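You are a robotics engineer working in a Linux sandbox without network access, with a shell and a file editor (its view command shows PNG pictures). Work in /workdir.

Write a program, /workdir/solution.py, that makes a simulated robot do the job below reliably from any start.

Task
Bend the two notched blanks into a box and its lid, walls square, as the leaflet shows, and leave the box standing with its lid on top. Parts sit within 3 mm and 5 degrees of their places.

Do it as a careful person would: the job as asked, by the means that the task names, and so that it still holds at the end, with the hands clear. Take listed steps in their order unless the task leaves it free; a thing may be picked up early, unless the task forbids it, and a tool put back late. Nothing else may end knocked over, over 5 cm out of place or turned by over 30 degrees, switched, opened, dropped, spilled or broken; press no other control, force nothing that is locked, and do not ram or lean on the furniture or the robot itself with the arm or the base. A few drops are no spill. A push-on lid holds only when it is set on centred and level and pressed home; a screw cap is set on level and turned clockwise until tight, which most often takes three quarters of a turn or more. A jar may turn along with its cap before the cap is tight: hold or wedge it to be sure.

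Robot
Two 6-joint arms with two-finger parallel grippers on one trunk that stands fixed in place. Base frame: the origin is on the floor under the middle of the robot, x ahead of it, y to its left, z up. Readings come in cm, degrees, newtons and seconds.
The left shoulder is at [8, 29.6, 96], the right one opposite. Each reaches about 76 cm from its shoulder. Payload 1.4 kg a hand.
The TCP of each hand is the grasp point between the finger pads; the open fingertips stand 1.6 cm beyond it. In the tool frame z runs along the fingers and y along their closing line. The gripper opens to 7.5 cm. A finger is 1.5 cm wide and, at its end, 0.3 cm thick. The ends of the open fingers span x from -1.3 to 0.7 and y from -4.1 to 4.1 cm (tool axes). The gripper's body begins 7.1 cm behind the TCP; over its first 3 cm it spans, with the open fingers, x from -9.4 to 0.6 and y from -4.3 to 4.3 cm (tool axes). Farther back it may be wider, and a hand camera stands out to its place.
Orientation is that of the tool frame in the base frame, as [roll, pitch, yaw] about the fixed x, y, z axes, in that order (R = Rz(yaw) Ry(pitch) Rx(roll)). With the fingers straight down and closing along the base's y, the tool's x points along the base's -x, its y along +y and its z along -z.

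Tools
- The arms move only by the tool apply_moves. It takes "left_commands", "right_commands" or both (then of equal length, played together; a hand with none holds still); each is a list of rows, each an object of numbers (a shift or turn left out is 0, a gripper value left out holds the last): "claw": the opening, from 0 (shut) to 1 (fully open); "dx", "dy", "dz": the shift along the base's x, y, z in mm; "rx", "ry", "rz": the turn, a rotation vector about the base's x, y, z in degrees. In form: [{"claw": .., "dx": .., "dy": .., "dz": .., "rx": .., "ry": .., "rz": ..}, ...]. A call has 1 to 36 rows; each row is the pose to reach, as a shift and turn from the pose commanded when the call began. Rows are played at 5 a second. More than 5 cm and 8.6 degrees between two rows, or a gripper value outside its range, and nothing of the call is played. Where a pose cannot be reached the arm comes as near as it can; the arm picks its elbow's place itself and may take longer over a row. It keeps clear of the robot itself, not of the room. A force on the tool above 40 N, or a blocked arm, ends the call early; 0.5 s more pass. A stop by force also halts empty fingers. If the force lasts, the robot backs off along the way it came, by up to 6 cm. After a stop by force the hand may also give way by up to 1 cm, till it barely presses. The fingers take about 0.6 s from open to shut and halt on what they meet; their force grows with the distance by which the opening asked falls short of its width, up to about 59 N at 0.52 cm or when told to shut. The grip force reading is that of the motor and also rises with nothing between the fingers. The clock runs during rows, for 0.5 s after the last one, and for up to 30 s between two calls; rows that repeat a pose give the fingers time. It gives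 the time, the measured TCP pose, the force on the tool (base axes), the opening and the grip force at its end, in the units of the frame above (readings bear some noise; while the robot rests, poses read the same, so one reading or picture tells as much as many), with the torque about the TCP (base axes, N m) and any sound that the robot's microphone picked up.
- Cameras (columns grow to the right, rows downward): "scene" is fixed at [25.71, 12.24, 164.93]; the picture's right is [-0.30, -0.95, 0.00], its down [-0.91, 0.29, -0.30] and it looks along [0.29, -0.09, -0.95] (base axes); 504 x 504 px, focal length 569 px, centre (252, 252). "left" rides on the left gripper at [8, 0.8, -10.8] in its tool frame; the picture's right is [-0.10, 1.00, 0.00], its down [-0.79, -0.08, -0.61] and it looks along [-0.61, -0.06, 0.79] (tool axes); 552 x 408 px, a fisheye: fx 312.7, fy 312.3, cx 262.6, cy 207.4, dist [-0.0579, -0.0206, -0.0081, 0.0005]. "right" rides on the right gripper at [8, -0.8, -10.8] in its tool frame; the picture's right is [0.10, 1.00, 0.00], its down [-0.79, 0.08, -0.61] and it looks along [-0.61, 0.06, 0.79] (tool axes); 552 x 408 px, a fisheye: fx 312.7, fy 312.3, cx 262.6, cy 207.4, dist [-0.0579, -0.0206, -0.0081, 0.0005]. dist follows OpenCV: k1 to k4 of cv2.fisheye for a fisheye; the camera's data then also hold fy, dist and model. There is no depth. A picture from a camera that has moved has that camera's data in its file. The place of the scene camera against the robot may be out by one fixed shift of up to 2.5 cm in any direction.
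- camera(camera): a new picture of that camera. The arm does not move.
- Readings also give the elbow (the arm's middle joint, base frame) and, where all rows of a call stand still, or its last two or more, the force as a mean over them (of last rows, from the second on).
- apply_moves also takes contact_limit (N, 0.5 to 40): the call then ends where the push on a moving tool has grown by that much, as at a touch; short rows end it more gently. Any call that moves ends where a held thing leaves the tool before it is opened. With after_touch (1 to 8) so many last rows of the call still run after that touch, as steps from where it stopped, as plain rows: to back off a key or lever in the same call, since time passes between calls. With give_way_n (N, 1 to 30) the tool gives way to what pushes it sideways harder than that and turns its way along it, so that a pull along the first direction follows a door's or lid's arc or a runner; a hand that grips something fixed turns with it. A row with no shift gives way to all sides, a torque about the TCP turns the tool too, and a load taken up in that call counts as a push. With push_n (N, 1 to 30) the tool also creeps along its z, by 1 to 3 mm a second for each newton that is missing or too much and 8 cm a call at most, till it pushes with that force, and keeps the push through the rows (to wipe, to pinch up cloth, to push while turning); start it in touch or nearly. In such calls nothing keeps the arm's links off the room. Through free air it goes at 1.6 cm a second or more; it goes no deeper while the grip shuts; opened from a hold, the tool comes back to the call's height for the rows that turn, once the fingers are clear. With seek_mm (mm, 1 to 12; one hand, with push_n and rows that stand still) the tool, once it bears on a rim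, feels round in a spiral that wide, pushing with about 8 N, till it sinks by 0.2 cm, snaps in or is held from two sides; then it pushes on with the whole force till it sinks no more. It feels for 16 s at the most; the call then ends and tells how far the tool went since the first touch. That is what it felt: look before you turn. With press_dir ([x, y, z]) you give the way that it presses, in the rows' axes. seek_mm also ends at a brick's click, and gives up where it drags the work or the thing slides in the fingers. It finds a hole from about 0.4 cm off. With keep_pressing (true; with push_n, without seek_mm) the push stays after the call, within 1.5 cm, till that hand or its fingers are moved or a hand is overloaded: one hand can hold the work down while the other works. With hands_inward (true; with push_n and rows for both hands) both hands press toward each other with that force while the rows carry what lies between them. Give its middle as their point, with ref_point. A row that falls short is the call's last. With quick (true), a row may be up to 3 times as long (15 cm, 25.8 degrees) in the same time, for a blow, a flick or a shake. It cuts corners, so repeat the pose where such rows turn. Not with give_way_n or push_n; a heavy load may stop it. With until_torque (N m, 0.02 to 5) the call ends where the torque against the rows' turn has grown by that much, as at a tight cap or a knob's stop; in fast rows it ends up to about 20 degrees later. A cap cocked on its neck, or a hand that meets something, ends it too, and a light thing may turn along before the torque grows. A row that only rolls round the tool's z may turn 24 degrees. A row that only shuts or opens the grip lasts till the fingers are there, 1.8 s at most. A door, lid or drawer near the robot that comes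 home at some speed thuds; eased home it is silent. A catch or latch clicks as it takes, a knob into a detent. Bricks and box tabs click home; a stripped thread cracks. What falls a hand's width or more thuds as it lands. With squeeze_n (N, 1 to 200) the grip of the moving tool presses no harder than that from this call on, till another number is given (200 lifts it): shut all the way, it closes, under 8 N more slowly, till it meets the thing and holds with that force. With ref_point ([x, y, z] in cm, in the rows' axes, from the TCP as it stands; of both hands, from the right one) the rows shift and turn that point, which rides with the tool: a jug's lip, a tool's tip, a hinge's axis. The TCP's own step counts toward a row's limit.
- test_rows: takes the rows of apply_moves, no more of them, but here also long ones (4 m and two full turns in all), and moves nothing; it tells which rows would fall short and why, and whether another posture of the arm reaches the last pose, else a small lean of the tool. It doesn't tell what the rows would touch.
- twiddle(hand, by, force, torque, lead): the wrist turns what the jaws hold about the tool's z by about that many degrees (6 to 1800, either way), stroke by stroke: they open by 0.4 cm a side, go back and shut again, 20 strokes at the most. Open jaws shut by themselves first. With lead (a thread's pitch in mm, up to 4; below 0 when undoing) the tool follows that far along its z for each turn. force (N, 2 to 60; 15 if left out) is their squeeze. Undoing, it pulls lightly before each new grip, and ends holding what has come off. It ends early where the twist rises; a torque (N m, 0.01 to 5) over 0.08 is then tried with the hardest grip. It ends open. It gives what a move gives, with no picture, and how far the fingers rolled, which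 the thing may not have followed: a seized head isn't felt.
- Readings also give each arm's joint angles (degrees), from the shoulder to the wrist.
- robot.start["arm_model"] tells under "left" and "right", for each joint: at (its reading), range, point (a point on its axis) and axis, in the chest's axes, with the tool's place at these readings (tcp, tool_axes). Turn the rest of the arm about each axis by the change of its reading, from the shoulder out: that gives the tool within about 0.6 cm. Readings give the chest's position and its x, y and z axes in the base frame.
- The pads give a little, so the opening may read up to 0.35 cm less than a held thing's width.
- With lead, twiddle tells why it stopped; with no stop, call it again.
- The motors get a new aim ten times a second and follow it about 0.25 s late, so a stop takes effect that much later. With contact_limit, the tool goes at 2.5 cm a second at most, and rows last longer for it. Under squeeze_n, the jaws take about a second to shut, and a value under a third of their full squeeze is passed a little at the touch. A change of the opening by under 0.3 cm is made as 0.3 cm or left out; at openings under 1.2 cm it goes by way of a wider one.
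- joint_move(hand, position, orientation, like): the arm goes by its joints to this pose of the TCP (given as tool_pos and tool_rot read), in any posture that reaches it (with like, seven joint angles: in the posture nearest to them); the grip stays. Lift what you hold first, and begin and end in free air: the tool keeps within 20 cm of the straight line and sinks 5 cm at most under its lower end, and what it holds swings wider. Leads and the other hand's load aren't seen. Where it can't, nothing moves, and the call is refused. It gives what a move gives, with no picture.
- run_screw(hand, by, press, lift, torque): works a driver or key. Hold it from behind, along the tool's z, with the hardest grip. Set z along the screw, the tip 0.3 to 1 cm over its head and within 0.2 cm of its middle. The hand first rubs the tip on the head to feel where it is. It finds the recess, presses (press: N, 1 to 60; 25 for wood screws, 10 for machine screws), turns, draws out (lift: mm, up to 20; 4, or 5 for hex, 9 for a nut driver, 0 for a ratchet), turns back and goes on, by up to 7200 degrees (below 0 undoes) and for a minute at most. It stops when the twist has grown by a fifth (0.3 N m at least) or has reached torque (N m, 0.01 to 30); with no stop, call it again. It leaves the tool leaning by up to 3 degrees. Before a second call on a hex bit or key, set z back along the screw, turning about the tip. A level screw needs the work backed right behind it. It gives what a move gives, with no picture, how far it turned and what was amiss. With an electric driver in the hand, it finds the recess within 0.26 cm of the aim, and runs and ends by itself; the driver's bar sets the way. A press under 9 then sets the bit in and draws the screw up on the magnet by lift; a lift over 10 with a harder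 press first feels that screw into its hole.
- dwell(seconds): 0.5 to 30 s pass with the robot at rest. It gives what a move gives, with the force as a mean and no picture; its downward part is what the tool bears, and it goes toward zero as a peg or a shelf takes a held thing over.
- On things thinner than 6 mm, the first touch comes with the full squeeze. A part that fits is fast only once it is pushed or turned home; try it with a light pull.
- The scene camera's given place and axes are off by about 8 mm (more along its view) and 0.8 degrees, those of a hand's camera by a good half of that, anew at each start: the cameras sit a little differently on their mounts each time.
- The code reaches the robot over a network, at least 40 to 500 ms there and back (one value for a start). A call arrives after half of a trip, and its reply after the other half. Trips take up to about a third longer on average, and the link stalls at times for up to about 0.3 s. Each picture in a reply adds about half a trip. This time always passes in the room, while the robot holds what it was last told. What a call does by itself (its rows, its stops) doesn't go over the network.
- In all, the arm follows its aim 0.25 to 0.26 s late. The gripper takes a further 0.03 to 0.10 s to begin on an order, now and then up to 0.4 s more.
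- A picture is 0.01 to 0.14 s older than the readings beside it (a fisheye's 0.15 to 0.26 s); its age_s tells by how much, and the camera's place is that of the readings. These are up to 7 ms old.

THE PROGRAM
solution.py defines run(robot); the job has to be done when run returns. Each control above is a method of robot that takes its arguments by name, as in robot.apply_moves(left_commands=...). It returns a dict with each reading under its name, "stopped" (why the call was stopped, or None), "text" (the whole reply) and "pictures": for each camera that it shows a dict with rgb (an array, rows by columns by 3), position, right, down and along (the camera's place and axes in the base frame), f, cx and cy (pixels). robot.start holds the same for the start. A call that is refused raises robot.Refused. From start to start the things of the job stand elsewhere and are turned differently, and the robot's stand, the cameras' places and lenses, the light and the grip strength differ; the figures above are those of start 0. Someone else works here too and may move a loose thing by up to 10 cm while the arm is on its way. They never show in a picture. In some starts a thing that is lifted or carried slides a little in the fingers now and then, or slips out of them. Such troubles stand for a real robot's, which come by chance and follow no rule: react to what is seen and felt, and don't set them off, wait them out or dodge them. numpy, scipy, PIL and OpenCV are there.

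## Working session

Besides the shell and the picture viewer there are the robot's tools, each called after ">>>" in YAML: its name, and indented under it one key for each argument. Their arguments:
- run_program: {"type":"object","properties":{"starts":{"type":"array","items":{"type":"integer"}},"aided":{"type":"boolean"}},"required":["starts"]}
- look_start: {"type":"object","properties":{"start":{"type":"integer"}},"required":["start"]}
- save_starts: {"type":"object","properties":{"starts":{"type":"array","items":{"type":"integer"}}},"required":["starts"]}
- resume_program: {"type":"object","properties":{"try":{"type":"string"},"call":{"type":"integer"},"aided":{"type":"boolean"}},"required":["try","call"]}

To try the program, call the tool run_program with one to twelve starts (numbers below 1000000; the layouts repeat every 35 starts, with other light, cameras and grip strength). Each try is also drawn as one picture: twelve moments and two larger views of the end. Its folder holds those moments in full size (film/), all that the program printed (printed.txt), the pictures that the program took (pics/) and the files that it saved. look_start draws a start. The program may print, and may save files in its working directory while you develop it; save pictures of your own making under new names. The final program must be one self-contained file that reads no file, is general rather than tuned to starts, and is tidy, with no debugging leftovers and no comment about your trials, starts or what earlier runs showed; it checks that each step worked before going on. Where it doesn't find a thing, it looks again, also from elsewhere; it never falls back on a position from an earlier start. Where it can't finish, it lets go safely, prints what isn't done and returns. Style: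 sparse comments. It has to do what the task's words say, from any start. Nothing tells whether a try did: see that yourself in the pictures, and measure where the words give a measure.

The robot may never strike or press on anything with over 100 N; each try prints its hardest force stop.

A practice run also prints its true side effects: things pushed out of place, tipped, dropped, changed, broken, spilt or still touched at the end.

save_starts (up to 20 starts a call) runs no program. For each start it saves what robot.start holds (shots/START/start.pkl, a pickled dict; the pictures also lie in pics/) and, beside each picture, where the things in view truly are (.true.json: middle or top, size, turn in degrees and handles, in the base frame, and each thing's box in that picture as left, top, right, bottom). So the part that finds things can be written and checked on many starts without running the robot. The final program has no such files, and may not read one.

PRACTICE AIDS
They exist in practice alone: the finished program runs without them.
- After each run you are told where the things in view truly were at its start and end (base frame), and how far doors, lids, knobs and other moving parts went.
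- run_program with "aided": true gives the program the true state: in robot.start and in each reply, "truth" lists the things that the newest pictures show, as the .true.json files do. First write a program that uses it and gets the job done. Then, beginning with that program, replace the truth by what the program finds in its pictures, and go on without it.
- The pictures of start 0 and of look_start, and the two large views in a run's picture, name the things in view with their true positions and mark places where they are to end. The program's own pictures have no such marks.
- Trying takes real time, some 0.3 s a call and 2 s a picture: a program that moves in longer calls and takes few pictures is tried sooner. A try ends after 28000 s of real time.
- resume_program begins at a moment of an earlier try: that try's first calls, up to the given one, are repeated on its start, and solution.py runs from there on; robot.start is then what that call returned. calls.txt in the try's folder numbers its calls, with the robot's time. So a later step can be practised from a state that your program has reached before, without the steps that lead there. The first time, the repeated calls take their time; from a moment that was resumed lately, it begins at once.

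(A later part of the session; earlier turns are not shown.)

View /workdir/runs/073_start7/film.png

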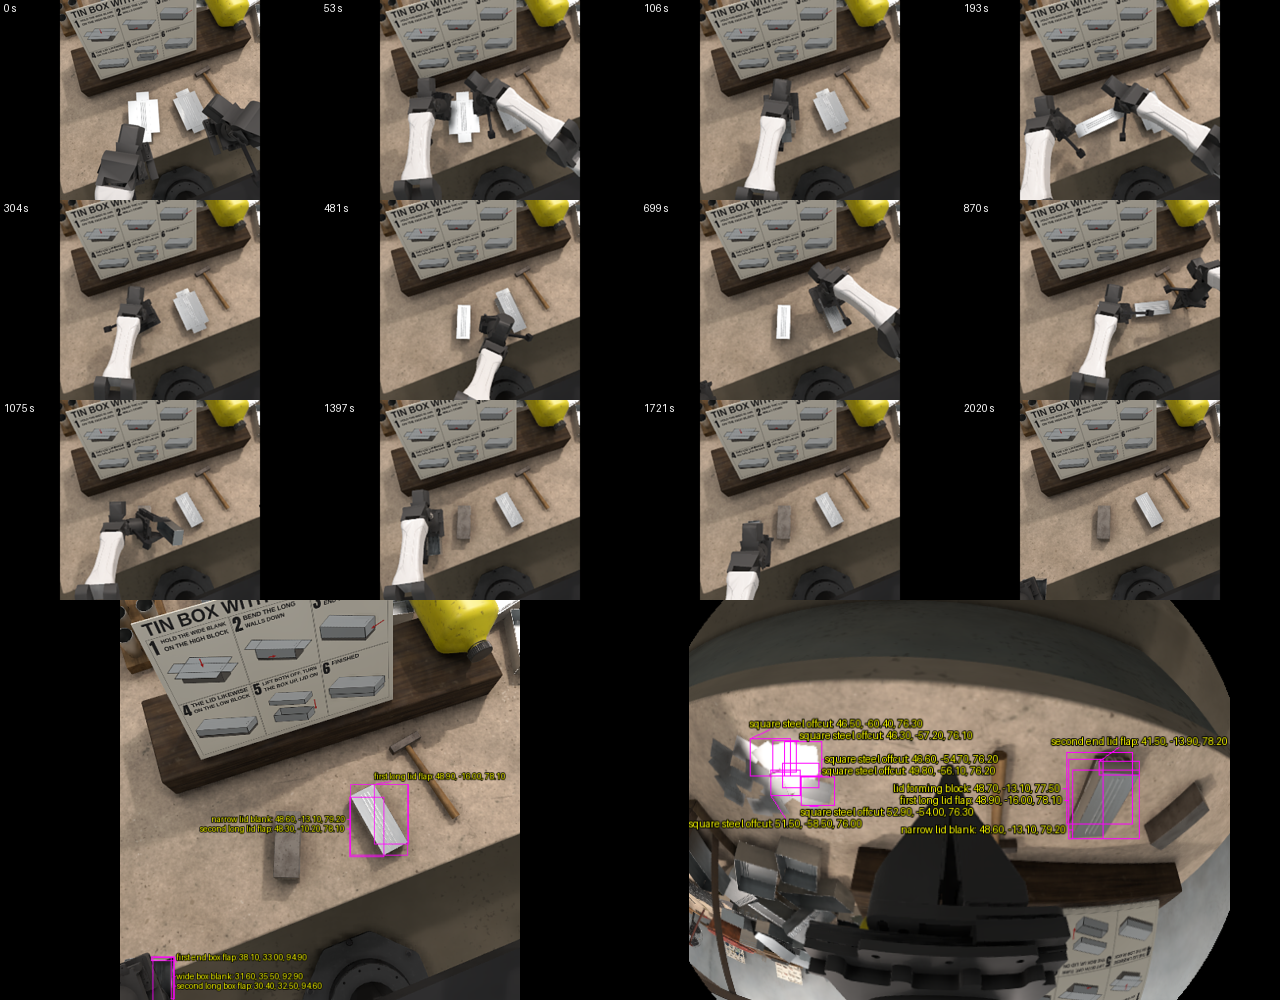

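```bash
cd /workdir; wc -l src/*.py; cat src/a_geom.py src/b_arm.py
```

```text
    92 src/a_geom.py
   186 src/b_arm.py
   140 src/c_vision.py
   285 src/d_tray.py
   355 src/e_world.py
   390 src/f_plan.py
   701 src/g_job.py
  2149 total
"""Folds two tin blanks over their blocks, turns the box up and puts the lid on it."""
import re
from collections import namedtuple
from contextlib import suppress

import cv2
import numpy as np
from scipy.ndimage import map_coordinates
from scipy.spatial.distance import cdist
from scipy.spatial.transform import Rotation

# Lengths are in cm, angles in degrees, poses are 4 x 4 matrices. Most helpers also take stacks of them.


class Trouble(Exception):
    """A step went wrong."""


def vec(*v):
    return np.array(v, float)


def norm(v):
    return np.linalg.norm(v, axis=-1)


def unit(v):
    return v / (norm(v)[..., None] + 1e-12)


def rot(v):
    v = np.radians(np.asarray(v, float))
    K, t = np.cross(np.eye(3), unit(v)[..., None, :]), norm(v)[..., None, None]
    return np.eye(3) + np.sin(t) * K + (1 - np.cos(t)) * K @ K


def frame(p=(0, 0, 0), R=np.eye(3)):
    p = np.asarray(p, float)
    T = np.zeros(np.broadcast_shapes(p.shape[:-1], R.shape[:-2]) + (4, 4))
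    T[..., :3, :3], T[..., :3, 3], T[..., 3, 3] = R, p, 1
    return T


def shift(x=0.0, y=0.0, z=0.0):
    return frame(np.stack(np.broadcast_arrays(x, y, z), -1))


def turn(x=0.0, y=0.0, z=0.0):
    return frame(R=rot(np.stack(np.broadcast_arrays(x, y, z), -1)))


inv = np.linalg.inv


def apply(T, P):
    P = np.asarray(P, float)
    if P.ndim == 1:
        return T[..., :3, :3] @ P + T[..., :3, 3]
    return P @ np.swapaxes(T[..., :3, :3], -1, -2) + T[..., None, :3, 3]


def nudge(T, x):
    """T turned by x[:3] about its own origin and shifted by x[3:6], in the outer axes."""
    return frame(T[..., :3, 3] + x[..., 3:6], rot(x[..., :3]) @ T[..., :3, :3])


def between(A, B):
    return np.r_[Rotation.from_matrix(B[:3, :3] @ A[:3, :3].T).as_rotvec(degrees=True), B[:3, 3] - A[:3, 3]]


def line(A, B, step=1.0):
    d = between(A, B)
    n = int(max(norm(d[3:]), norm(d[:3]) / 4) / step) + 1
    return nudge(A, d * np.arange(1, n + 1)[:, None] / n)


def heading(T):
    return np.degrees(np.arctan2(T[1, 0], T[0, 0]))


def slant(T):
    return np.degrees(np.arccos(min(abs(T[2, 2]), 1)))


def lack(value, wanted):
    """0 where the value is as large as wanted, 1 where it is 0, and steeply more below."""
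    return np.maximum(1 - value / wanted, 0) ** 2 + 30 * np.maximum(-value / wanted, 0)


UP = vec(0, 0, 1)
DOWN = turn(y=180)
BOTH_WAYS = turn(z=vec(0, 180))


# ---------------------------------------------------------------- arms

STIFFNESS = vec(320, 320, 300, 13, 14, 10.4)  # of the motors, N m / rad
FLEX = 0.16  # what the links yield unread, as a share of what the motors yield
TIP_MIDDLE = vec(0.1, 0, 1.55)
ROW_KEYS = ("rx", "ry", "rz", "dx", "dy", "dz")


class Arm:
    """One arm. `aim` is the commanded pose; `offsets` and `local` take readings to true poses."""

    def __init__(self, rig, side):
        self.rig, self.side = rig, side
        self.sign = 1 if side == "left" else -1
        model = rig.robot.start["arm_model"][side]
        used = norm(np.array(model["axis"])) > 0.5
        chest = frame(rig.state["chest position"], np.array(rig.state["chest axes"], float).T)
        self.zero = np.array(model["at"], float)[used]
        self.limits = np.array(model["range"], float)[used]
        self.points = apply(chest, np.array(model["point"])[used])
        self.axes = unit(np.array(model["axis"], float)[used] @ chest[:3, :3].T)
        self.read()
        self.first = self.aim = self.seen_at = self.reading
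        straight = np.r_[self.zero[:4], 90, self.zero[5]]  # `solve` starts from a wrist in the arm's plane
        (self.first, self.points, self.axes), self.zero = self.chain(straight), straight
        self.offsets, self.local = np.zeros(6), np.zeros(6)
        self.mount = self.given_mount = None
        self.adrift = False

    def read(self):
        s = self.rig.state
        R = Rotation.from_euler("xyz", s[self.side + "_tool_rot"], degrees=True).as_matrix()
        self.reading = frame(s[self.side + "_tool_pos"], R)

    @property
    def gap(self):
        return float(self.rig.state[self.side + "_finger_gap"])

    @property
    def force(self):
        s = self.rig.state
        return np.array(s.get(self.side + "_mean force", s[self.side + "_force"]), float)

    @property
    def lead(self):
        return self.solve(self.aim)[0] - self.solve(self.reading)[0]

    @property
    def joints(self):
        return self.solve(self.reading)[0] + self.offsets - FLEX * self.lead

    @property
    def pose(self):
        return nudge(self.chain(self.joints)[0], self.local)

    def chain(self, q):
        """The tool's pose and each joint's point and axis at these angles."""
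        T, points, axes = frame(np.zeros(q.shape[:-1] + (3,))), [], []
        for i, (p, a) in enumerate(zip(self.points, self.axes)):
            points.append(apply(T, p))
            axes.append(T[..., :3, :3] @ a)
            R = rot(a * (q[..., i, None] - self.zero[i]))
            T = T @ frame(p - R @ p, R)
        return T @ self.first, np.stack(points, -2), np.stack(axes, -2)

    def solve(self, T):
        """Joint angles for a pose, and their least distance from a limit (negative: out of reach)."""
        P, A = self.points, self.axes
        ahead, M = np.cross(A[1], UP), T @ inv(self.first)
        wrist = P[5] + A[5] * ((P[4] - P[5]) @ A[5])
        w = apply(M, wrist) - P[0]
        swing = np.angle((w @ ahead + 1j * (w @ A[1])) / ((wrist - P[0]) @ ahead + 1j * ((wrist - P[0]) @ A[1])))
        back = rot(UP * -np.degrees(swing)[..., None])
        R, w = back @ M[..., :3, :3], (back @ w[..., None])[..., 0]

        def flat(v):
            return v @ ahead + 1j * (v @ UP)

        pitch = -np.angle(flat(R @ A[5]) / flat(A[5]))
        yaw = (np.arcsin(np.clip(R @ A[5] @ A[1], -1, 1)) - np.arcsin(A[5] @ A[1])) * np.sign(np.cross(A[4], A[5]) @ A[1])
        rest = rot(A[4] * -np.degrees(yaw)[..., None]) @ rot(A[1] * -np.degrees(pitch)[..., None]) @ R @ A[4]
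        roll = np.arctan2(rest @ np.cross(A[5], A[4]), rest @ A[4])
        upper, fore = flat(P[2] - P[1]), flat(P[3] - P[2])
        span = flat(w) - flat(wrist - P[3]) * np.exp(-1j * pitch) - flat(P[1] - P[0])
        cosine = (abs(span) ** 2 - abs(upper) ** 2 - abs(fore) ** 2) / (2 * abs(upper) * abs(fore))
        bend = np.arccos(np.clip(cosine, -1, 1))
        elbow = bend + np.angle(fore / upper)
        lift = -np.angle(span / (upper + fore * np.exp(-1j * elbow)))
        q = self.zero + np.degrees(np.stack([swing * A[0, 2], lift, elbow, pitch - lift - elbow, yaw, roll], -1))
        q = (q + 180) % 360 - 180
        room = np.minimum(q - self.limits[:, 0], self.limits[:, 1] - q).min(-1)
        return q, np.minimum(room, np.where(cosine < 1, np.degrees(bend) - 20, -20 * cosine))

    def levers(self, q, at=TIP_MIDDLE):
        """Each joint's torque per newton at this point of the tool."""
        T, points, axes = self.chain(q)
        return np.cross(axes, apply(T, at)[..., None, :] - points) / 100

    def yielding(self, q, force, at=TIP_MIDDLE):
        """How far each joint's aim has to lead for the tool to push with this force."""
        return np.degrees((self.levers(q, at) * force[..., None, :]).sum(-1) / STIFFNESS) * (1 + FLEX)

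    def stiffness(self, q):
        """The fingertips' stiffness matrix in N / cm."""
        levers = self.levers(q)
        return inv(100 * (1 + FLEX) * (np.swapaxes(levers, -1, -2) / STIFFNESS) @ levers + 1e-6 * np.eye(3))

    def aims(self, T, force=0 * UP, at=TIP_MIDDLE):
        """The poses to command for these true poses."""
        q = self.solve(nudge(T, -self.local))[0]
        return self.chain(q - self.offsets + self.yielding(q, force, at))[0]

    def reachable(self, T):
        q, room = self.solve(T)
        return T if room > 2 else self.chain(np.clip(q, self.limits[:, 0] + 2, self.limits[:, 1] - 2))[0]

    def slide(self, T, step=1.0):
        """A straight move through free air."""
        return self.rig.move({self: self.aims(line(self.pose, T, step))})

    def anchor(self):
        """After a stop the commanded pose is only roughly known; a joint move sets it anew."""
        angles = Rotation.from_matrix(self.aim[:3, :3]).as_euler("xyz", degrees=True)
        try:
            self.rig.note_reply(self.rig.robot.joint_move(hand=self.side, position=self.aim[:3, 3].tolist(), orientation=angles.tolist(),
                                                          like=list(self.rig.state[self.side + "_joint angles"])))
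            self.adrift = False
        except self.rig.robot.Refused:
            self.aim = self.reading

    def settle(self, T, within=0.07, tries=3):
        """Moves on until the tool is there, as friction leaves it short of its aim."""
        for _ in range(tries):
            e = between(self.pose, T)
            if np.abs(e[3:]).max() < within and np.abs(e[:3]).max() < 8 * within:
                break
            self.rig.move({self: [nudge(self.aim, 0.8 * e)]})

    def jaws(self, gap, force=200):
        return self.rig.move({self: [self.aim]}, rows=4, gap=gap, squeeze_n=force)


class Rig:
    def __init__(self, robot):
        self.robot = robot
        self.state = dict(robot.start)
        self.left, self.right = self.arms = Arm(self, "left"), Arm(self, "right")

    def other(self, arm):
        return self.right if arm is self.left else self.left

    def note_reply(self, reply):
        self.state = {**{key: value for key, value in self.state.items() if "mean" not in key}, **reply}
        for arm in self.arms:
            arm.read()

    def move(self, paths, step=4.5, rows=1, gap=None, **options):
        """Plays the paths (arm: aims) together; tells whether they ran to their ends."""
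        plans = {}
        for arm, path in paths.items():
            plan = plans[arm] = [arm.aim]
            for T in path:
                d = between(plan[-1], arm.reachable(T))
                n = max(int(max(norm(d[:3]) / 8, norm(d[3:]) / step)) + 1, rows)
                plan += list(nudge(plan[-1], d * np.arange(1, n + 1)[:, None] / n))
        count = max(map(len, plans.values())) + 1
        for first in range(0, count, 36):
            played = {arm: [plan[min(i, len(plan) - 1)] for i in range(first, min(first + 36, count) + 1)] for arm, plan in plans.items()}
            claw = {} if gap is None else {"claw": gap / 7.5}
            commands = {arm.side + "_commands": [dict(zip(ROW_KEYS, (between(arm.aim, T) * (1, 1, 1, 10, 10, 10)).tolist()), **claw)
                                                 for T in poses[1:]] for arm, poses in played.items()}
            reply = self.robot.apply_moves(**commands, **options)
            self.note_reply(reply)
            short = {key.split()[0]: re.search(r"row (\d+)", str(text)) for key, text in reply.items() if "hand out of reach" in key}
            row = min([int(match[1]) for match in short.values() if match], default=min(count - first, 36))
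            for arm, poses in played.items():
                arm.aim, arm.adrift = poses[row], arm.adrift or bool(reply["stopped"] or short)
                if reply["stopped"]:
                    arm.aim = arm.reading
                elif arm.side in short:
                    arm.aim = min(line(poses[row], poses[row - 1], 0.1), key=lambda T: norm(between(T, arm.reading)))
            if reply["stopped"] or short:
                return False
        return True
```

```bash
cd /workdir; cat src/g_job.py | head -420
```

```text
# ---------------------------------------------------------------- the job

OUTLOOKS = ((35, 17, 93, 0), (38, 14, 90, 25), (33, 24, 95, 30), (40, 20, 95, -20), (29, 15, 92, -10), (36, 28, 91, -35))
GENTLE, FIRM = 14, 25  # newtons of grip; a firm one bends the walls in, unless it is near the floor or the block backs them
STEEP, SQUARE = 51, 86.5  # the jaws slide off walls that are less than steep
DRAG = 1.8  # newtons that slide a block, for each cm of its height


class Job:
    def __init__(self, robot):
        self.rig = Rig(robot)
        self.world = World(self.rig)
        self.left, self.right = self.rig.arms
        self.box, self.lid = self.world.trays
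        self.troubles = Trouble, robot.Refused

    def rest_pose(self, arm):
        return shift(30, arm.sign * 36, 95) @ turn(y=-12) @ DOWN

    def travel(self, arm, T, gap=None):
        """Moves through free air to T, by the shortest of a few routes that keeps clear."""
        world, other = self.world, self.rig.other(arm)
        theirs, start, width = arm_spheres(other, other.joints, other.gap), arm.pose, max(arm.gap, gap or 0)
        load = world.load(arm)
        if arm.solve(T)[1] < 0:
            raise Trouble(f"the {arm.side} hand cannot reach")

        def raised(T, height):
            back = unit(vec(*arm.points[0][:2], 0) - T[:3, 3] * vec(1, 1, 0))
            poses = [shift(*(UP * height + back * height * part)) @ T for part in (0.3, 0.7, 1.2)]
            return next((P for P in poses if arm.solve(P)[1] > 4), poses[0])

        def joints(stops):
            qs = [arm.solve(P)[0] for P in [start] + stops]
            return np.vstack([np.linspace(a, b, int(np.abs(b - a).max() / 4) + 3)[1:] for a, b in zip(qs, qs[1:])])

        rest, best = self.rest_pose(arm), None
        routes = [[T]] + [[raised(start, a), raised(T, b), T] for a, b in ((2, 2), (5, 2), (2, 5), (5, 5), (9, 9))]
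        routes += [[raised(start, h), rest, raised(T, h), T] for h in (3, 7)]
        for k, stops in enumerate(routes):
            q = joints(stops)
            spheres = arm_spheres(arm, q, width, load)
            free = np.minimum(world.room(spheres, carried=load), apart(spheres, theirs))
            ends = np.minimum(free[0] + 0.3 * norm(spheres[0][:, 0] - spheres[0][0, 0]), free[-1] + 0.3 * norm(spheres[0][:, 0] - spheres[0][-1, 0]))
            cost = 0.1 * k + 10 * np.maximum(np.minimum(ends - 0.2, 2.2) - free, 0).max() + 100 * (min(arm.solve(P)[1] for P in stops) < 1)
            if best is None or cost < best[0]:
                best = (cost, q, k, free.min())
        if best[0] > 3: note('  travel', arm.side, float(best[0]), best[2], float(best[3]))  # dev
        done = self.rig.move({arm: arm.aims(arm.chain(best[1])[0])}, gap=gap)
        if done and arm.adrift:
            arm.anchor()
        self.check_grip(arm)
        if not done:
            raise Trouble(f"the {arm.side} arm was stopped on its way")

    def park(self, *arms):
        for arm in arms:
            if arm.adrift or norm(between(arm.pose, self.rest_pose(arm))) > 6:
                self.travel(arm, self.rest_pose(arm))

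    def calibrate(self):
        """Finds each hand camera's true place on its gripper from the fingers in its picture."""
        mounts = {arm: [] for arm in self.rig.arms}
        for x, y, z, lean in ((33, 28, 93, 10), (36, 24, 89, 10), (31, 20, 88, 20), (39, 30, 88, 0), (34, 33, 88, 15)):
            todo = [arm for arm in mounts if len(mounts[arm]) < 2]
            if not todo:
                break
            self.rig.move({arm: [shift(x, arm.sign * y, z) @ turn(y=-lean) @ DOWN] for arm in todo}, step=3, gap=7.5)
            for arm in todo:
                view = self.world.picture(arm.side)
                arm.given_mount = inv(arm.reading) @ view.pose
                mount = find_mount(view, arm.given_mount, arm.gap)
                if mount is not None:
                    mounts[arm].append(between(arm.given_mount, mount))
        for arm, found in mounts.items():
            if not found:
                raise Trouble(f"the {arm.side} camera does not see its fingers")
            note('mount', *found)  # dev
            arm.mount = nudge(arm.given_mount, np.mean(found, 0))

    def survey(self):
        """Looks over the bench with the empty hands until each part that lies there has been seen twice."""
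        world, taken = self.world, []
        arms = [arm for arm in self.rig.arms if world.load(arm) is None]
        seen = {tray: 0 for tray in world.trays if tray.holder is None}
        for k, (x, y, z, yaw) in enumerate(OUTLOOKS):
            x += max([np.clip(tray.pose[0, 3] - 48, 0, 10) for tray in seen if tray.vacated is not None and seen[tray] < 2], default=0)
            for arm in arms:
                inward = 0 if len(arms) == 2 else 12
                self.travel(arm, shift(x, 4 + arm.sign * (y - inward), z) @ turn(z=-arm.sign * yaw) @ turn(y=-12) @ DOWN, 0)
            views = {arm: world.view(arm) for arm in arms}
            for tray in seen:
                if tray.seat is not None and not k:
                    world.loosen(tray, yaw=2, xy=0.5)
                if k == 3 and not seen[tray] and tray.vacated is None and tray.folded:
                    tray.lose()
                for arm in [] if tray.lost else arms[::1 if tray is self.box else -1]:
                    if tray is self.box and world.covered:
                        seen[tray] = 2 * (seen[self.lid] > 0)
                    elif tray.seat is not None and world.observe(arm, views[arm], tray, 0.7):
                        seen[tray] += 1
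                    elif seen[tray] < 2 and tray.vacated is None and (k or tray.seat is None) and world.find(arm, views[arm], tray):
                        seen[tray] = 1
                if seen[tray] < min(k, 2) and tray.vacated is not None and world.find_fallen(views, taken[-2:], tray, 4 + 3 * k):
                    seen[tray] = 1 + (k > 2 and seen[tray] > 0)
            for arm in arms:
                views[arm].pose = arm.pose @ arm.mount
            taken += views.values()
            if k and min(seen.values(), default=2) >= 2 and (world.baulk is not None or world.find_baulk(taken)):
                return world.find_room(taken)
        raise Trouble("not found: " + (" and ".join(tray.name for tray in seen if seen[tray] < 2) or "the timber behind the blanks"))

    def hover(self, tray, poses_of, gap=0.0, away=UP):
        """Brings the hands to just short of the poses that `poses_of` gives for the tray, and looks."""
        world, missed = self.world, 0
        for _ in range(5):
            goals = {arm: frame(away * min(1.2 + 2 * world.doubt(arm, tray) + 2 * missed, 5)) @ T for arm, T in poses_of().items()}
            for arm, T in goals.items():
                self.travel(arm, T, gap)
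            ahead = {arm: between(arm.pose, T)[3:] for arm, T in poses_of().items()}
            world.loosen(tray, yaw=0.3, xy=0.05)
            if not any([world.look(arm, tray) for arm in goals]):
                missed += 1
                world.loosen(tray, yaw=3, xy=0.6)
                if missed == 2:
                    break
            elif all(norm(between(arm.pose, T)[3:] - ahead[arm]) < 0.4 for arm, T in poses_of().items()):
                return
        raise Trouble(f"lost sight of the {tray.name}")

    def press(self, pushes, angles, goals, forces, rows=3):
        """Aims each fingertip at the goal for its flap, with a force that leans a little toward the hinge."""
        normals = {arm: push.normal((angles[arm] + goals[arm]) / 2 + 4) for arm, push in pushes.items()}
        return self.rig.move({arm: [arm.aims(push.pose(goals[arm], push.bias), -forces[arm] * normals[arm], push.tip)]
                              for arm, push in pushes.items()}, rows=rows)

    def follow(self, tray, pushes):
        """Looks while the hands press, and tells how each one touches its flap."""
        world = self.world
        world.loosen(tray, yaw=0.5, xy=0.1)
        for arm, push in pushes.items():
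            world.swing(tray, push.flap, push.progress(arm.pose).angle, 8)
            world.unsettle(arm)
        for arm in pushes:
            world.look(arm, tray)
        for push in pushes.values():
            if world.flap_doubt(tray)[push.flap] < 2.5:
                push.reached = min(push.reached, tray.angles[push.flap] + 3)
        touches = {arm: push.progress(arm.pose) for arm, push in pushes.items()}
        for arm, t in touches.items(): note('   ', arm.side[0], 'at', float(t.angle), 'r', float(t.lever), 'hold', float(t.hold), t.stray[:2].round(1), 'F', (pushes[arm].axes(t.angle) @ (arm.force @ tray.pose[:3, :3])).round(), '|', told(tray) if arm is self.right else tray.angles.round())  # dev
        return touches

    def stroke(self, tray, pushes):
        """Bends two flaps on in steps, as long as both fingertips stay in place. Tells whether they got there."""
        angle = {arm: tray.angles[push.flap] for arm, push in pushes.items()}
        force = {arm: min(0.7 * push.needed(angle[arm]), 20) for arm, push in pushes.items()}
        goal, slipped, done, history = dict(angle), [], False, []
        for arm, push in pushes.items():
            push.bias, push.reached = push.bias / 2, angle[arm]
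            arm.slide(push.pose(angle[arm], 0.4 * UP))
            arm.settle(push.pose(angle[arm], 0.4 * UP))
        self.rig.move({arm: [arm.aims(push.pose(angle[arm], -0.25 * UP))] for arm, push in pushes.items()}, rows=3)
        for step in range(24):
            if not self.press(pushes, angle, goal, force, rows=3 if step else 5):
                break
            touches, strayed, stride = self.follow(tray, pushes), False, np.clip(190 / max(force.values()), 7, 14)
            for arm, push in pushes.items():
                touch, normal, most = touches[arm], push.normal(touches[arm].angle), tray.bearable[push.flap]
                felt, needed = arm.force @ normal, push.force_at(touch.lever)
                slipped += [arm] * int(touch.hold < 0)
                strayed |= touch.hold < 0.2 or abs(touch.stray[0]) > tray.wall / 3
                strayed |= needed > min(1.6 * push.needed(touch.angle), 1.1 * most) or felt > 35
                back = 0.6 * np.clip(touch.stray - np.clip(touch.stray, -0.08, 0.08), -0.6, 0.6)
                push.bias = np.clip(push.bias - back, (np.clip((touch.angle - 80) / 35, -1, 0), -1, -1), 1)
                more = np.clip(0.5 * np.radians(goal[arm] - touch.angle) * touch.lever * (normal @ arm.stiffness(arm.joints) @ normal), -3, 3)
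                if not step or touch.angle < min(angle[arm] + 3, goal[arm] - 5):
                    more, stride = max(more, 2, 0.2 * force[arm] * (not step)), min(stride, 9)
                force[arm] += min(more, 1.5 * needed + 3 - felt, most - felt, most + 4 - force[arm])
                angle[arm] = touch.angle
                if push.flap in ENDS and step > 2 and felt > needed + 1 and touch.angle < min(7, touches[self.rig.other(arm)].angle - 8):
                    tray.resting, strayed = push.flap, True
                if felt > 0.7 * needed:
                    push.reached = max(push.reached, touch.angle)
            behind = [angle[arm] for arm, push in pushes.items() if angle[arm] < min(push.end - 5, 74)]
            done = not behind and not slipped
            history.append(sum(angle.values()))
            stalled = step > 6 and history[-1] < history[-5] + 5
            if done or strayed or stalled:
                tray.bearable = np.minimum(tray.bearable + 1.2 * (stalled and not done), 33)
                break
            goal = {arm: max(min(min(behind) + stride, push.end + 2), angle[arm]) for arm, push in pushes.items()}
        home = done and all(push.end == 90 for push in pushes.values())
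        if home:
            self.press_home(pushes, force, touches)
            touches = self.follow(tray, pushes)
            angle = {arm: touch.angle for arm, touch in touches.items()}
            done = home = all(touch.angle > 76 and touch.hold > 0 for touch in touches.values())
        if not slipped and all(push.flap in ENDS and angle[arm] > 60 for arm, push in pushes.items()):
            self.back_off(pushes)
        else:
            self.let_up(pushes, angle, slipped)
        for arm, push in pushes.items():
            self.world.swing(tray, push.flap, *((88.5, 3) if home else (angle[arm], 7 if done else 18)))
            self.world.unsettle(arm, fresh=True)
        self.world.loosen(tray, yaw=2, xy=0.4)
        return done

    def let_up(self, pushes, angles, slipped):
        """Takes the fingers off the flaps by way of the rims, as a tip that has dug in would lift the blank.
        One that has slipped off backs out along itself."""
        paths = {}
        for arm, push in pushes.items():
            way, _, off = push.axes(min(angles[arm], 90)) @ push.tray.pose[:3, :3].T
            past = way * np.clip(push.progress(arm.pose).hold + 0.5, 0.5, 1.3)
            steps = np.array([0 * UP, past + 0.4 * off, past + 0.4 * off, past + 1.8 * off, 2 * off + 0.7 * push.tray.wall * UP])
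            height = apply(inv(push.tray.pose) @ arm.pose, FINGER_SKIN)[:, 2].min() + push.tray.block_height
            steps[:, 2] = np.maximum(steps[:, 2], min(0.4 - height, 0))
            paths[arm] = arm.aims(frame(-vec(0, 1.8, 1.8, 1.8, 4)[:, None] * arm.pose[:3, 2] if arm in slipped else steps) @ arm.pose)
        self.rig.move(paths, rows=3)

    def back_off(self, pushes):
        """Draws the fingers straight back from steep walls. A tip that has dug in lags behind; leant further out, it comes free."""
        pressed = {arm: arm.pose for arm in pushes}
        out = {arm: push.tray.pose[:3, :3] @ OUTWARD[push.flap] for arm, push in pushes.items()}
        self.rig.move({arm: [arm.aims(T), arm.aims(frame(1.2 * out[arm]) @ T)] for arm, T in pressed.items()}, rows=4)
        for arm, push in pushes.items():
            note('    lag', arm.side, float((apply(arm.aim, push.tip) - apply(arm.reading, push.tip)) @ out[arm]), arm.force, told(push.tray))  # dev
            if (apply(arm.aim, push.tip) - apply(arm.reading, push.tip)) @ out[arm] > 0.8:
                tip = frame(apply(pressed[arm], push.tip))
                leans = tip @ frame(R=rot(np.outer(range(0, 25, 3), np.cross(UP, out[arm])))) @ inv(tip) @ pressed[arm]
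                room = self.world.room(arm_spheres(arm, arm.solve(leans)[0], 0), push.tray)
                leans = leans[room >= min(room[0], 0.5)]
                self.rig.move({arm: arm.aims(np.r_[leans, frame(np.outer((0, 1.2), out[arm])) @ leans[-1]])}, rows=2)
        self.rig.move({arm: [arm.aims(frame(0.8 * out[arm] + 0.7 * push.tray.wall * UP) @ arm.pose)] for arm, push in pushes.items()}, rows=3)

    def press_home(self, pushes, force, touches):
        """Presses both end walls against the block, with more than the force that bends them."""
        wanted = {arm: min(1.2 * push.force_at(touches[arm].lever) + 4, 7.3 * push.tray.wall, 21) for arm, push in pushes.items()}
        square = dict.fromkeys(pushes, 90)
        self.press(pushes, square, square, {arm: min(force[arm], wanted[arm] - 4) for arm in pushes}, rows=4)
        for _ in range(14):
            short = {arm: wanted[arm] - arm.force @ push.normal(90) for arm, push in pushes.items()}
            note('    home', [round(float(v)) for v in wanted.values()], [round(float(v), 1) for v in short.values()], told(pushes[self.left].tray))  # dev
            extra = {arm: arm.yielding(arm.joints, -np.clip(0.6 * short[arm], -1.5, 1.5) * push.normal(90), push.tip) for arm, push in pushes.items()}
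            if max(short.values()) < 1 or not self.rig.move({arm: [arm.chain(arm.solve(arm.aim)[0] + extra[arm])[0]] for arm in pushes}, rows=2):
                break

    def fold(self, tray, flaps):
        pushes = plan_fold(self.world, tray, flaps)
        self.park(*pushes)
        self.hover(tray, lambda: {arm: push.pose(tray.angles[push.flap]) for arm, push in pushes.items()})
        done = self.stroke(tray, pushes)
        note('  bent', done, told(tray), tray.angles.round(), *[p.bias[:2] for p in pushes.values()])  # dev
        if not done or flaps is ENDS:
            self.park(*pushes)
            self.survey()

    def straddle(self, arm, tray, grip):
        """Brings the open jaws over the tray."""
        axis = 1 + np.abs(grip[1:3, 2]).argmax()
        away = -np.sign(grip[axis, 2]) * tray.pose[:3, axis]
        self.hover(tray, lambda: {arm: frame(away * tray.grip_depth) @ tray.pose @ grip}, 7.5, away)
        before = frame(away * (tray.grip_depth + 0.5)) @ tray.pose @ grip
        arm.slide(before)
        arm.settle(before)
        if not arm.slide(tray.pose @ grip, 0.6) or between(arm.pose, tray.pose @ grip)[3:] @ away < -0.8:
            arm.slide(before)
            raise Trouble(f"the fingers met the {tray.name}")
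        arm.settle(tray.pose @ grip, 0.12, 1)

    def withdraw(self, arm, tray):
        """Opens the jaws and backs out past the tray's walls."""
        arm.jaws(7.5)
        way = tray.pose[:3, 2]
        arm.slide(frame(-np.sign(way @ arm.pose[:3, 2]) * way * (tray.wall + 1.5)) @ arm.pose)

    def squeeze(self, tray):
        """Presses the long walls square between the jaws. Both fingers have to meet their walls at once,
        and bear down on them while they slant, or the blank rolls off its block."""
        world, width, deepest = self.world, 2 * tray.reach[LEFT], min(tray.wall, 3)
        out = 1 / np.tan(np.radians(np.clip(tray.angles[LONG], 45, 89)))
        arm, grip = plan_visit(world, tray, *grips_on(tray, False, deepest - 0.3, np.arange(-5, 5.1), 24))
        grip = shift(z=-apply(grip, FINGER_SKIN)[:, 2].min() - 0.4) @ grip
        self.park(self.rig.other(arm))
        for play in (7.5 - width, 1.1, 0.7):
            even = play / 2 * (out[0] - out[1]) / out.sum()
            safe = np.clip(even, 0.25 - play / 2, play / 2 - 0.25)
            if play > 1.1:
                self.straddle(arm, tray, shift(y=safe) @ grip)
            else:
                arm.slide(tray.pose @ shift(y=safe) @ grip)
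                arm.jaws(width + play)
            if tray.angles[LONG].min() < STEEP:
                return self.withdraw(arm, tray)
            bears = self.lower(arm, deepest - 0.7)
            note('  bear', bears, play, float(apply(inv(tray.pose) @ arm.pose, FINGER_SKIN)[:, 2].min()), tray.angles[LONG], arm.force, told(tray))  # dev
            if bears:
                break
        self.rig.move({arm: [tray.pose @ shift(y=2 * (even - safe), z=-0.9 * bears) @ inv(tray.pose) @ arm.aim]}, rows=2)
        note('  bear+', arm.force, told(tray))  # dev
        arm.jaws(0)
        if -0.4 < arm.gap - width < -0.025:  # one side of the floor has lifted, so the walls are askew
            note('  askew', round(100 * arm.gap), told(tray))  # dev
            self.withdraw(arm, tray)
            arm.jaws(width - 1.4)
            self.lower(arm, 5, 24)
            note('  flat', arm.force, told(tray))  # dev
            arm.slide(tray.pose @ shift(z=deepest + 0.5) @ grip)
            arm.jaws(7.5)
            arm.slide(tray.pose @ grip)
            arm.jaws(0)
        square = abs(arm.gap - width - 0.03) < 0.14
        note('  squeezed', round(100 * arm.gap), self.rig.state[arm.side + '_finger_force'], arm.force, told(tray))  # dev
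        self.withdraw(arm, tray)
        world.loosen(tray, yaw=2, xy=0.3)
        for flap in LONG:
            world.swing(tray, flap, *((90, 2) if square else (tray.angles[flap], 15)))
        world.look(arm, tray)
        if not square:
            self.survey()

    def slew(self, tray):
        """Takes blank and block between the jaws and turns them on the bench."""
        arm, grip, moves = plan_slewing(self.world, tray)
        self.park(self.rig.other(arm))
        self.clasp(arm, tray, grip, FIRM)
        held = inv(tray.pose) @ arm.pose
        for move in moves:
            if not np.allclose(move, np.eye(4)):
                goal, drag = tray.pose @ move, DRAG * tray.block_height * np.sign(move[1, 3]) * tray.pose[:3, 1]
                self.rig.move({arm: arm.aims(line(arm.pose, goal @ held, 0.6), drag)})
                reached = inv(goal) @ arm.pose @ inv(held)
                tray.pose = goal @ shift(y=reached[1, 3]) @ turn(z=heading(reached))
                arm.slide(tray.pose @ held)
                arm.settle(tray.pose @ held, 0.1, 2)
                note('  slewed', between(np.eye(4), reached), arm.force, arm.gap, tray.pose[:2, 3], told(tray))  # dev
        self.withdraw(arm, tray)
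        self.world.loosen(tray, yaw=4, xy=0.5, z=0.1)
        if not self.world.look(arm, tray):
            self.survey()
        note('  slewn', tray.pose[:3, 3], heading(tray.pose), told(tray))  # dev

    def recentre(self, tray):
        """Slides the blank along its block until the flap that lay on the block overhangs again."""
        way, tray.resting = frame(0.9 * OUTWARD[tray.resting]), None
        arm, grip = plan_visit(self.world, tray, *grips_on(tray, False, tray.grip_depth, (0,)))
        self.park(self.rig.other(arm))
        self.clasp(arm, tray, grip, GENTLE)
        goal = tray.pose @ way @ inv(tray.pose) @ arm.pose
        arm.slide(goal, 0.3)
        arm.settle(goal, 0.1)
        tray.pose = tray.pose @ way
        self.withdraw(arm, tray)
        self.world.loosen(tray, yaw=2, xy=0.4)
        self.world.look(arm, tray)
        note('  recentred', told(tray))  # dev

    # ---- carrying

    def check_grip(self, arm):
        """Notices a tray that has slipped out, or has turned in the fingers; that one is laid down."""
        tray = self.world.load(arm)
        if tray is None or arm.gap > 2 * tray.reach[LEFT] - 0.8:
            return
        self.world.hand_over(tray, None)
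        tray.lose()
        arm.jaws(0, GENTLE)
        if arm.gap > 1:
            self.lay_down(arm, tray)
        arm.jaws(7.5)
        raise Trouble(f"the {tray.name} slipped in the {arm.side} hand")

    def lay_down(self, arm, tray):
        """Lowers whatever is in the hand until the bench bears it, at the nearest free spot."""
        world = self.world
        tray.pose = shift(z=50) @ tray.pose
        spots, cost = free_spots(world, tray, False)
        hands = shift(z=8) @ spots @ turn(y=-10) @ DOWN
        costs = cost + rate_poses(world, arm, hands, None) + norm((hands - arm.pose)[:, :2, 3]) / 10
        self.travel(arm, hands[costs.argmin()])
        self.lower(arm, 7 + tray.wall)
        tray.pose = spots[costs.argmin()]
        arm.jaws(7.5)
        arm.slide(shift(z=7) @ arm.pose)

    def see_grip(self, arm):
        """Measures how the tray sits in the fingers, where it may have slid or swung; tells whether it was seen."""
        world = self.world
        tray, view = world.load(arm), world.view(arm)
        world.loosen(tray, 2, 2, 0.25, 0.25)
        fit = world.match(arm, view, tray)[0]
        swung = arm.pose @ turn(y=np.arange(-60, 61, 12)) @ tray.seat if fit.share < 0.75 else []
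        return world.choose({arm: view}, tray, swung, (5, 5, 0.8, 0.8), 0.7, 1.3 * fit.merit + 5) or world.observe(arm, view, tray)

    def clasp(self, arm, tray, grip, force):
        self.straddle(arm, tray, grip)
        arm.jaws(0, force)
        note('  grasp', round(arm.gap * 100), self.rig.state[arm.side + '_finger_force'], arm.force, told(tray))  # dev
        excess = arm.gap - 2 * tray.reach[LEFT]
        if not -0.08 < excess < 0.7:
            self.withdraw(arm, tray)
            if -0.3 < excess < 0 and tray.folded and tray.vacated is None:  # the bare block
                tray.lose()
            raise Trouble(f"the {arm.side} hand missed the {tray.name}")

    def grasp(self, arm, tray, grip):
        self.clasp(arm, tray, grip, GENTLE if grip[2, 2] > 0 else FIRM)
        self.world.hand_over(tray, arm)

    def pick(self, tray, arm, grip):
        """Lifts the tray clear. Its walls drag on the block, and it would jam if the wrist gave way to that."""
        self.park(self.rig.other(arm))
        self.grasp(arm, tray, grip)
        start, top, pull = arm.pose, apply(tray.pose, tray.hull())[:, 2].max(), 3
        for rise in np.arange(0.3, tray.wall + 2.2, 0.6):
            if not self.rig.move({arm: [arm.aims(shift(z=rise) @ start, pull * UP, tray.seat[:3, 3])]}, rows=2):
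                break
            pull = np.clip(-arm.force[2], 1.5, 9)
```

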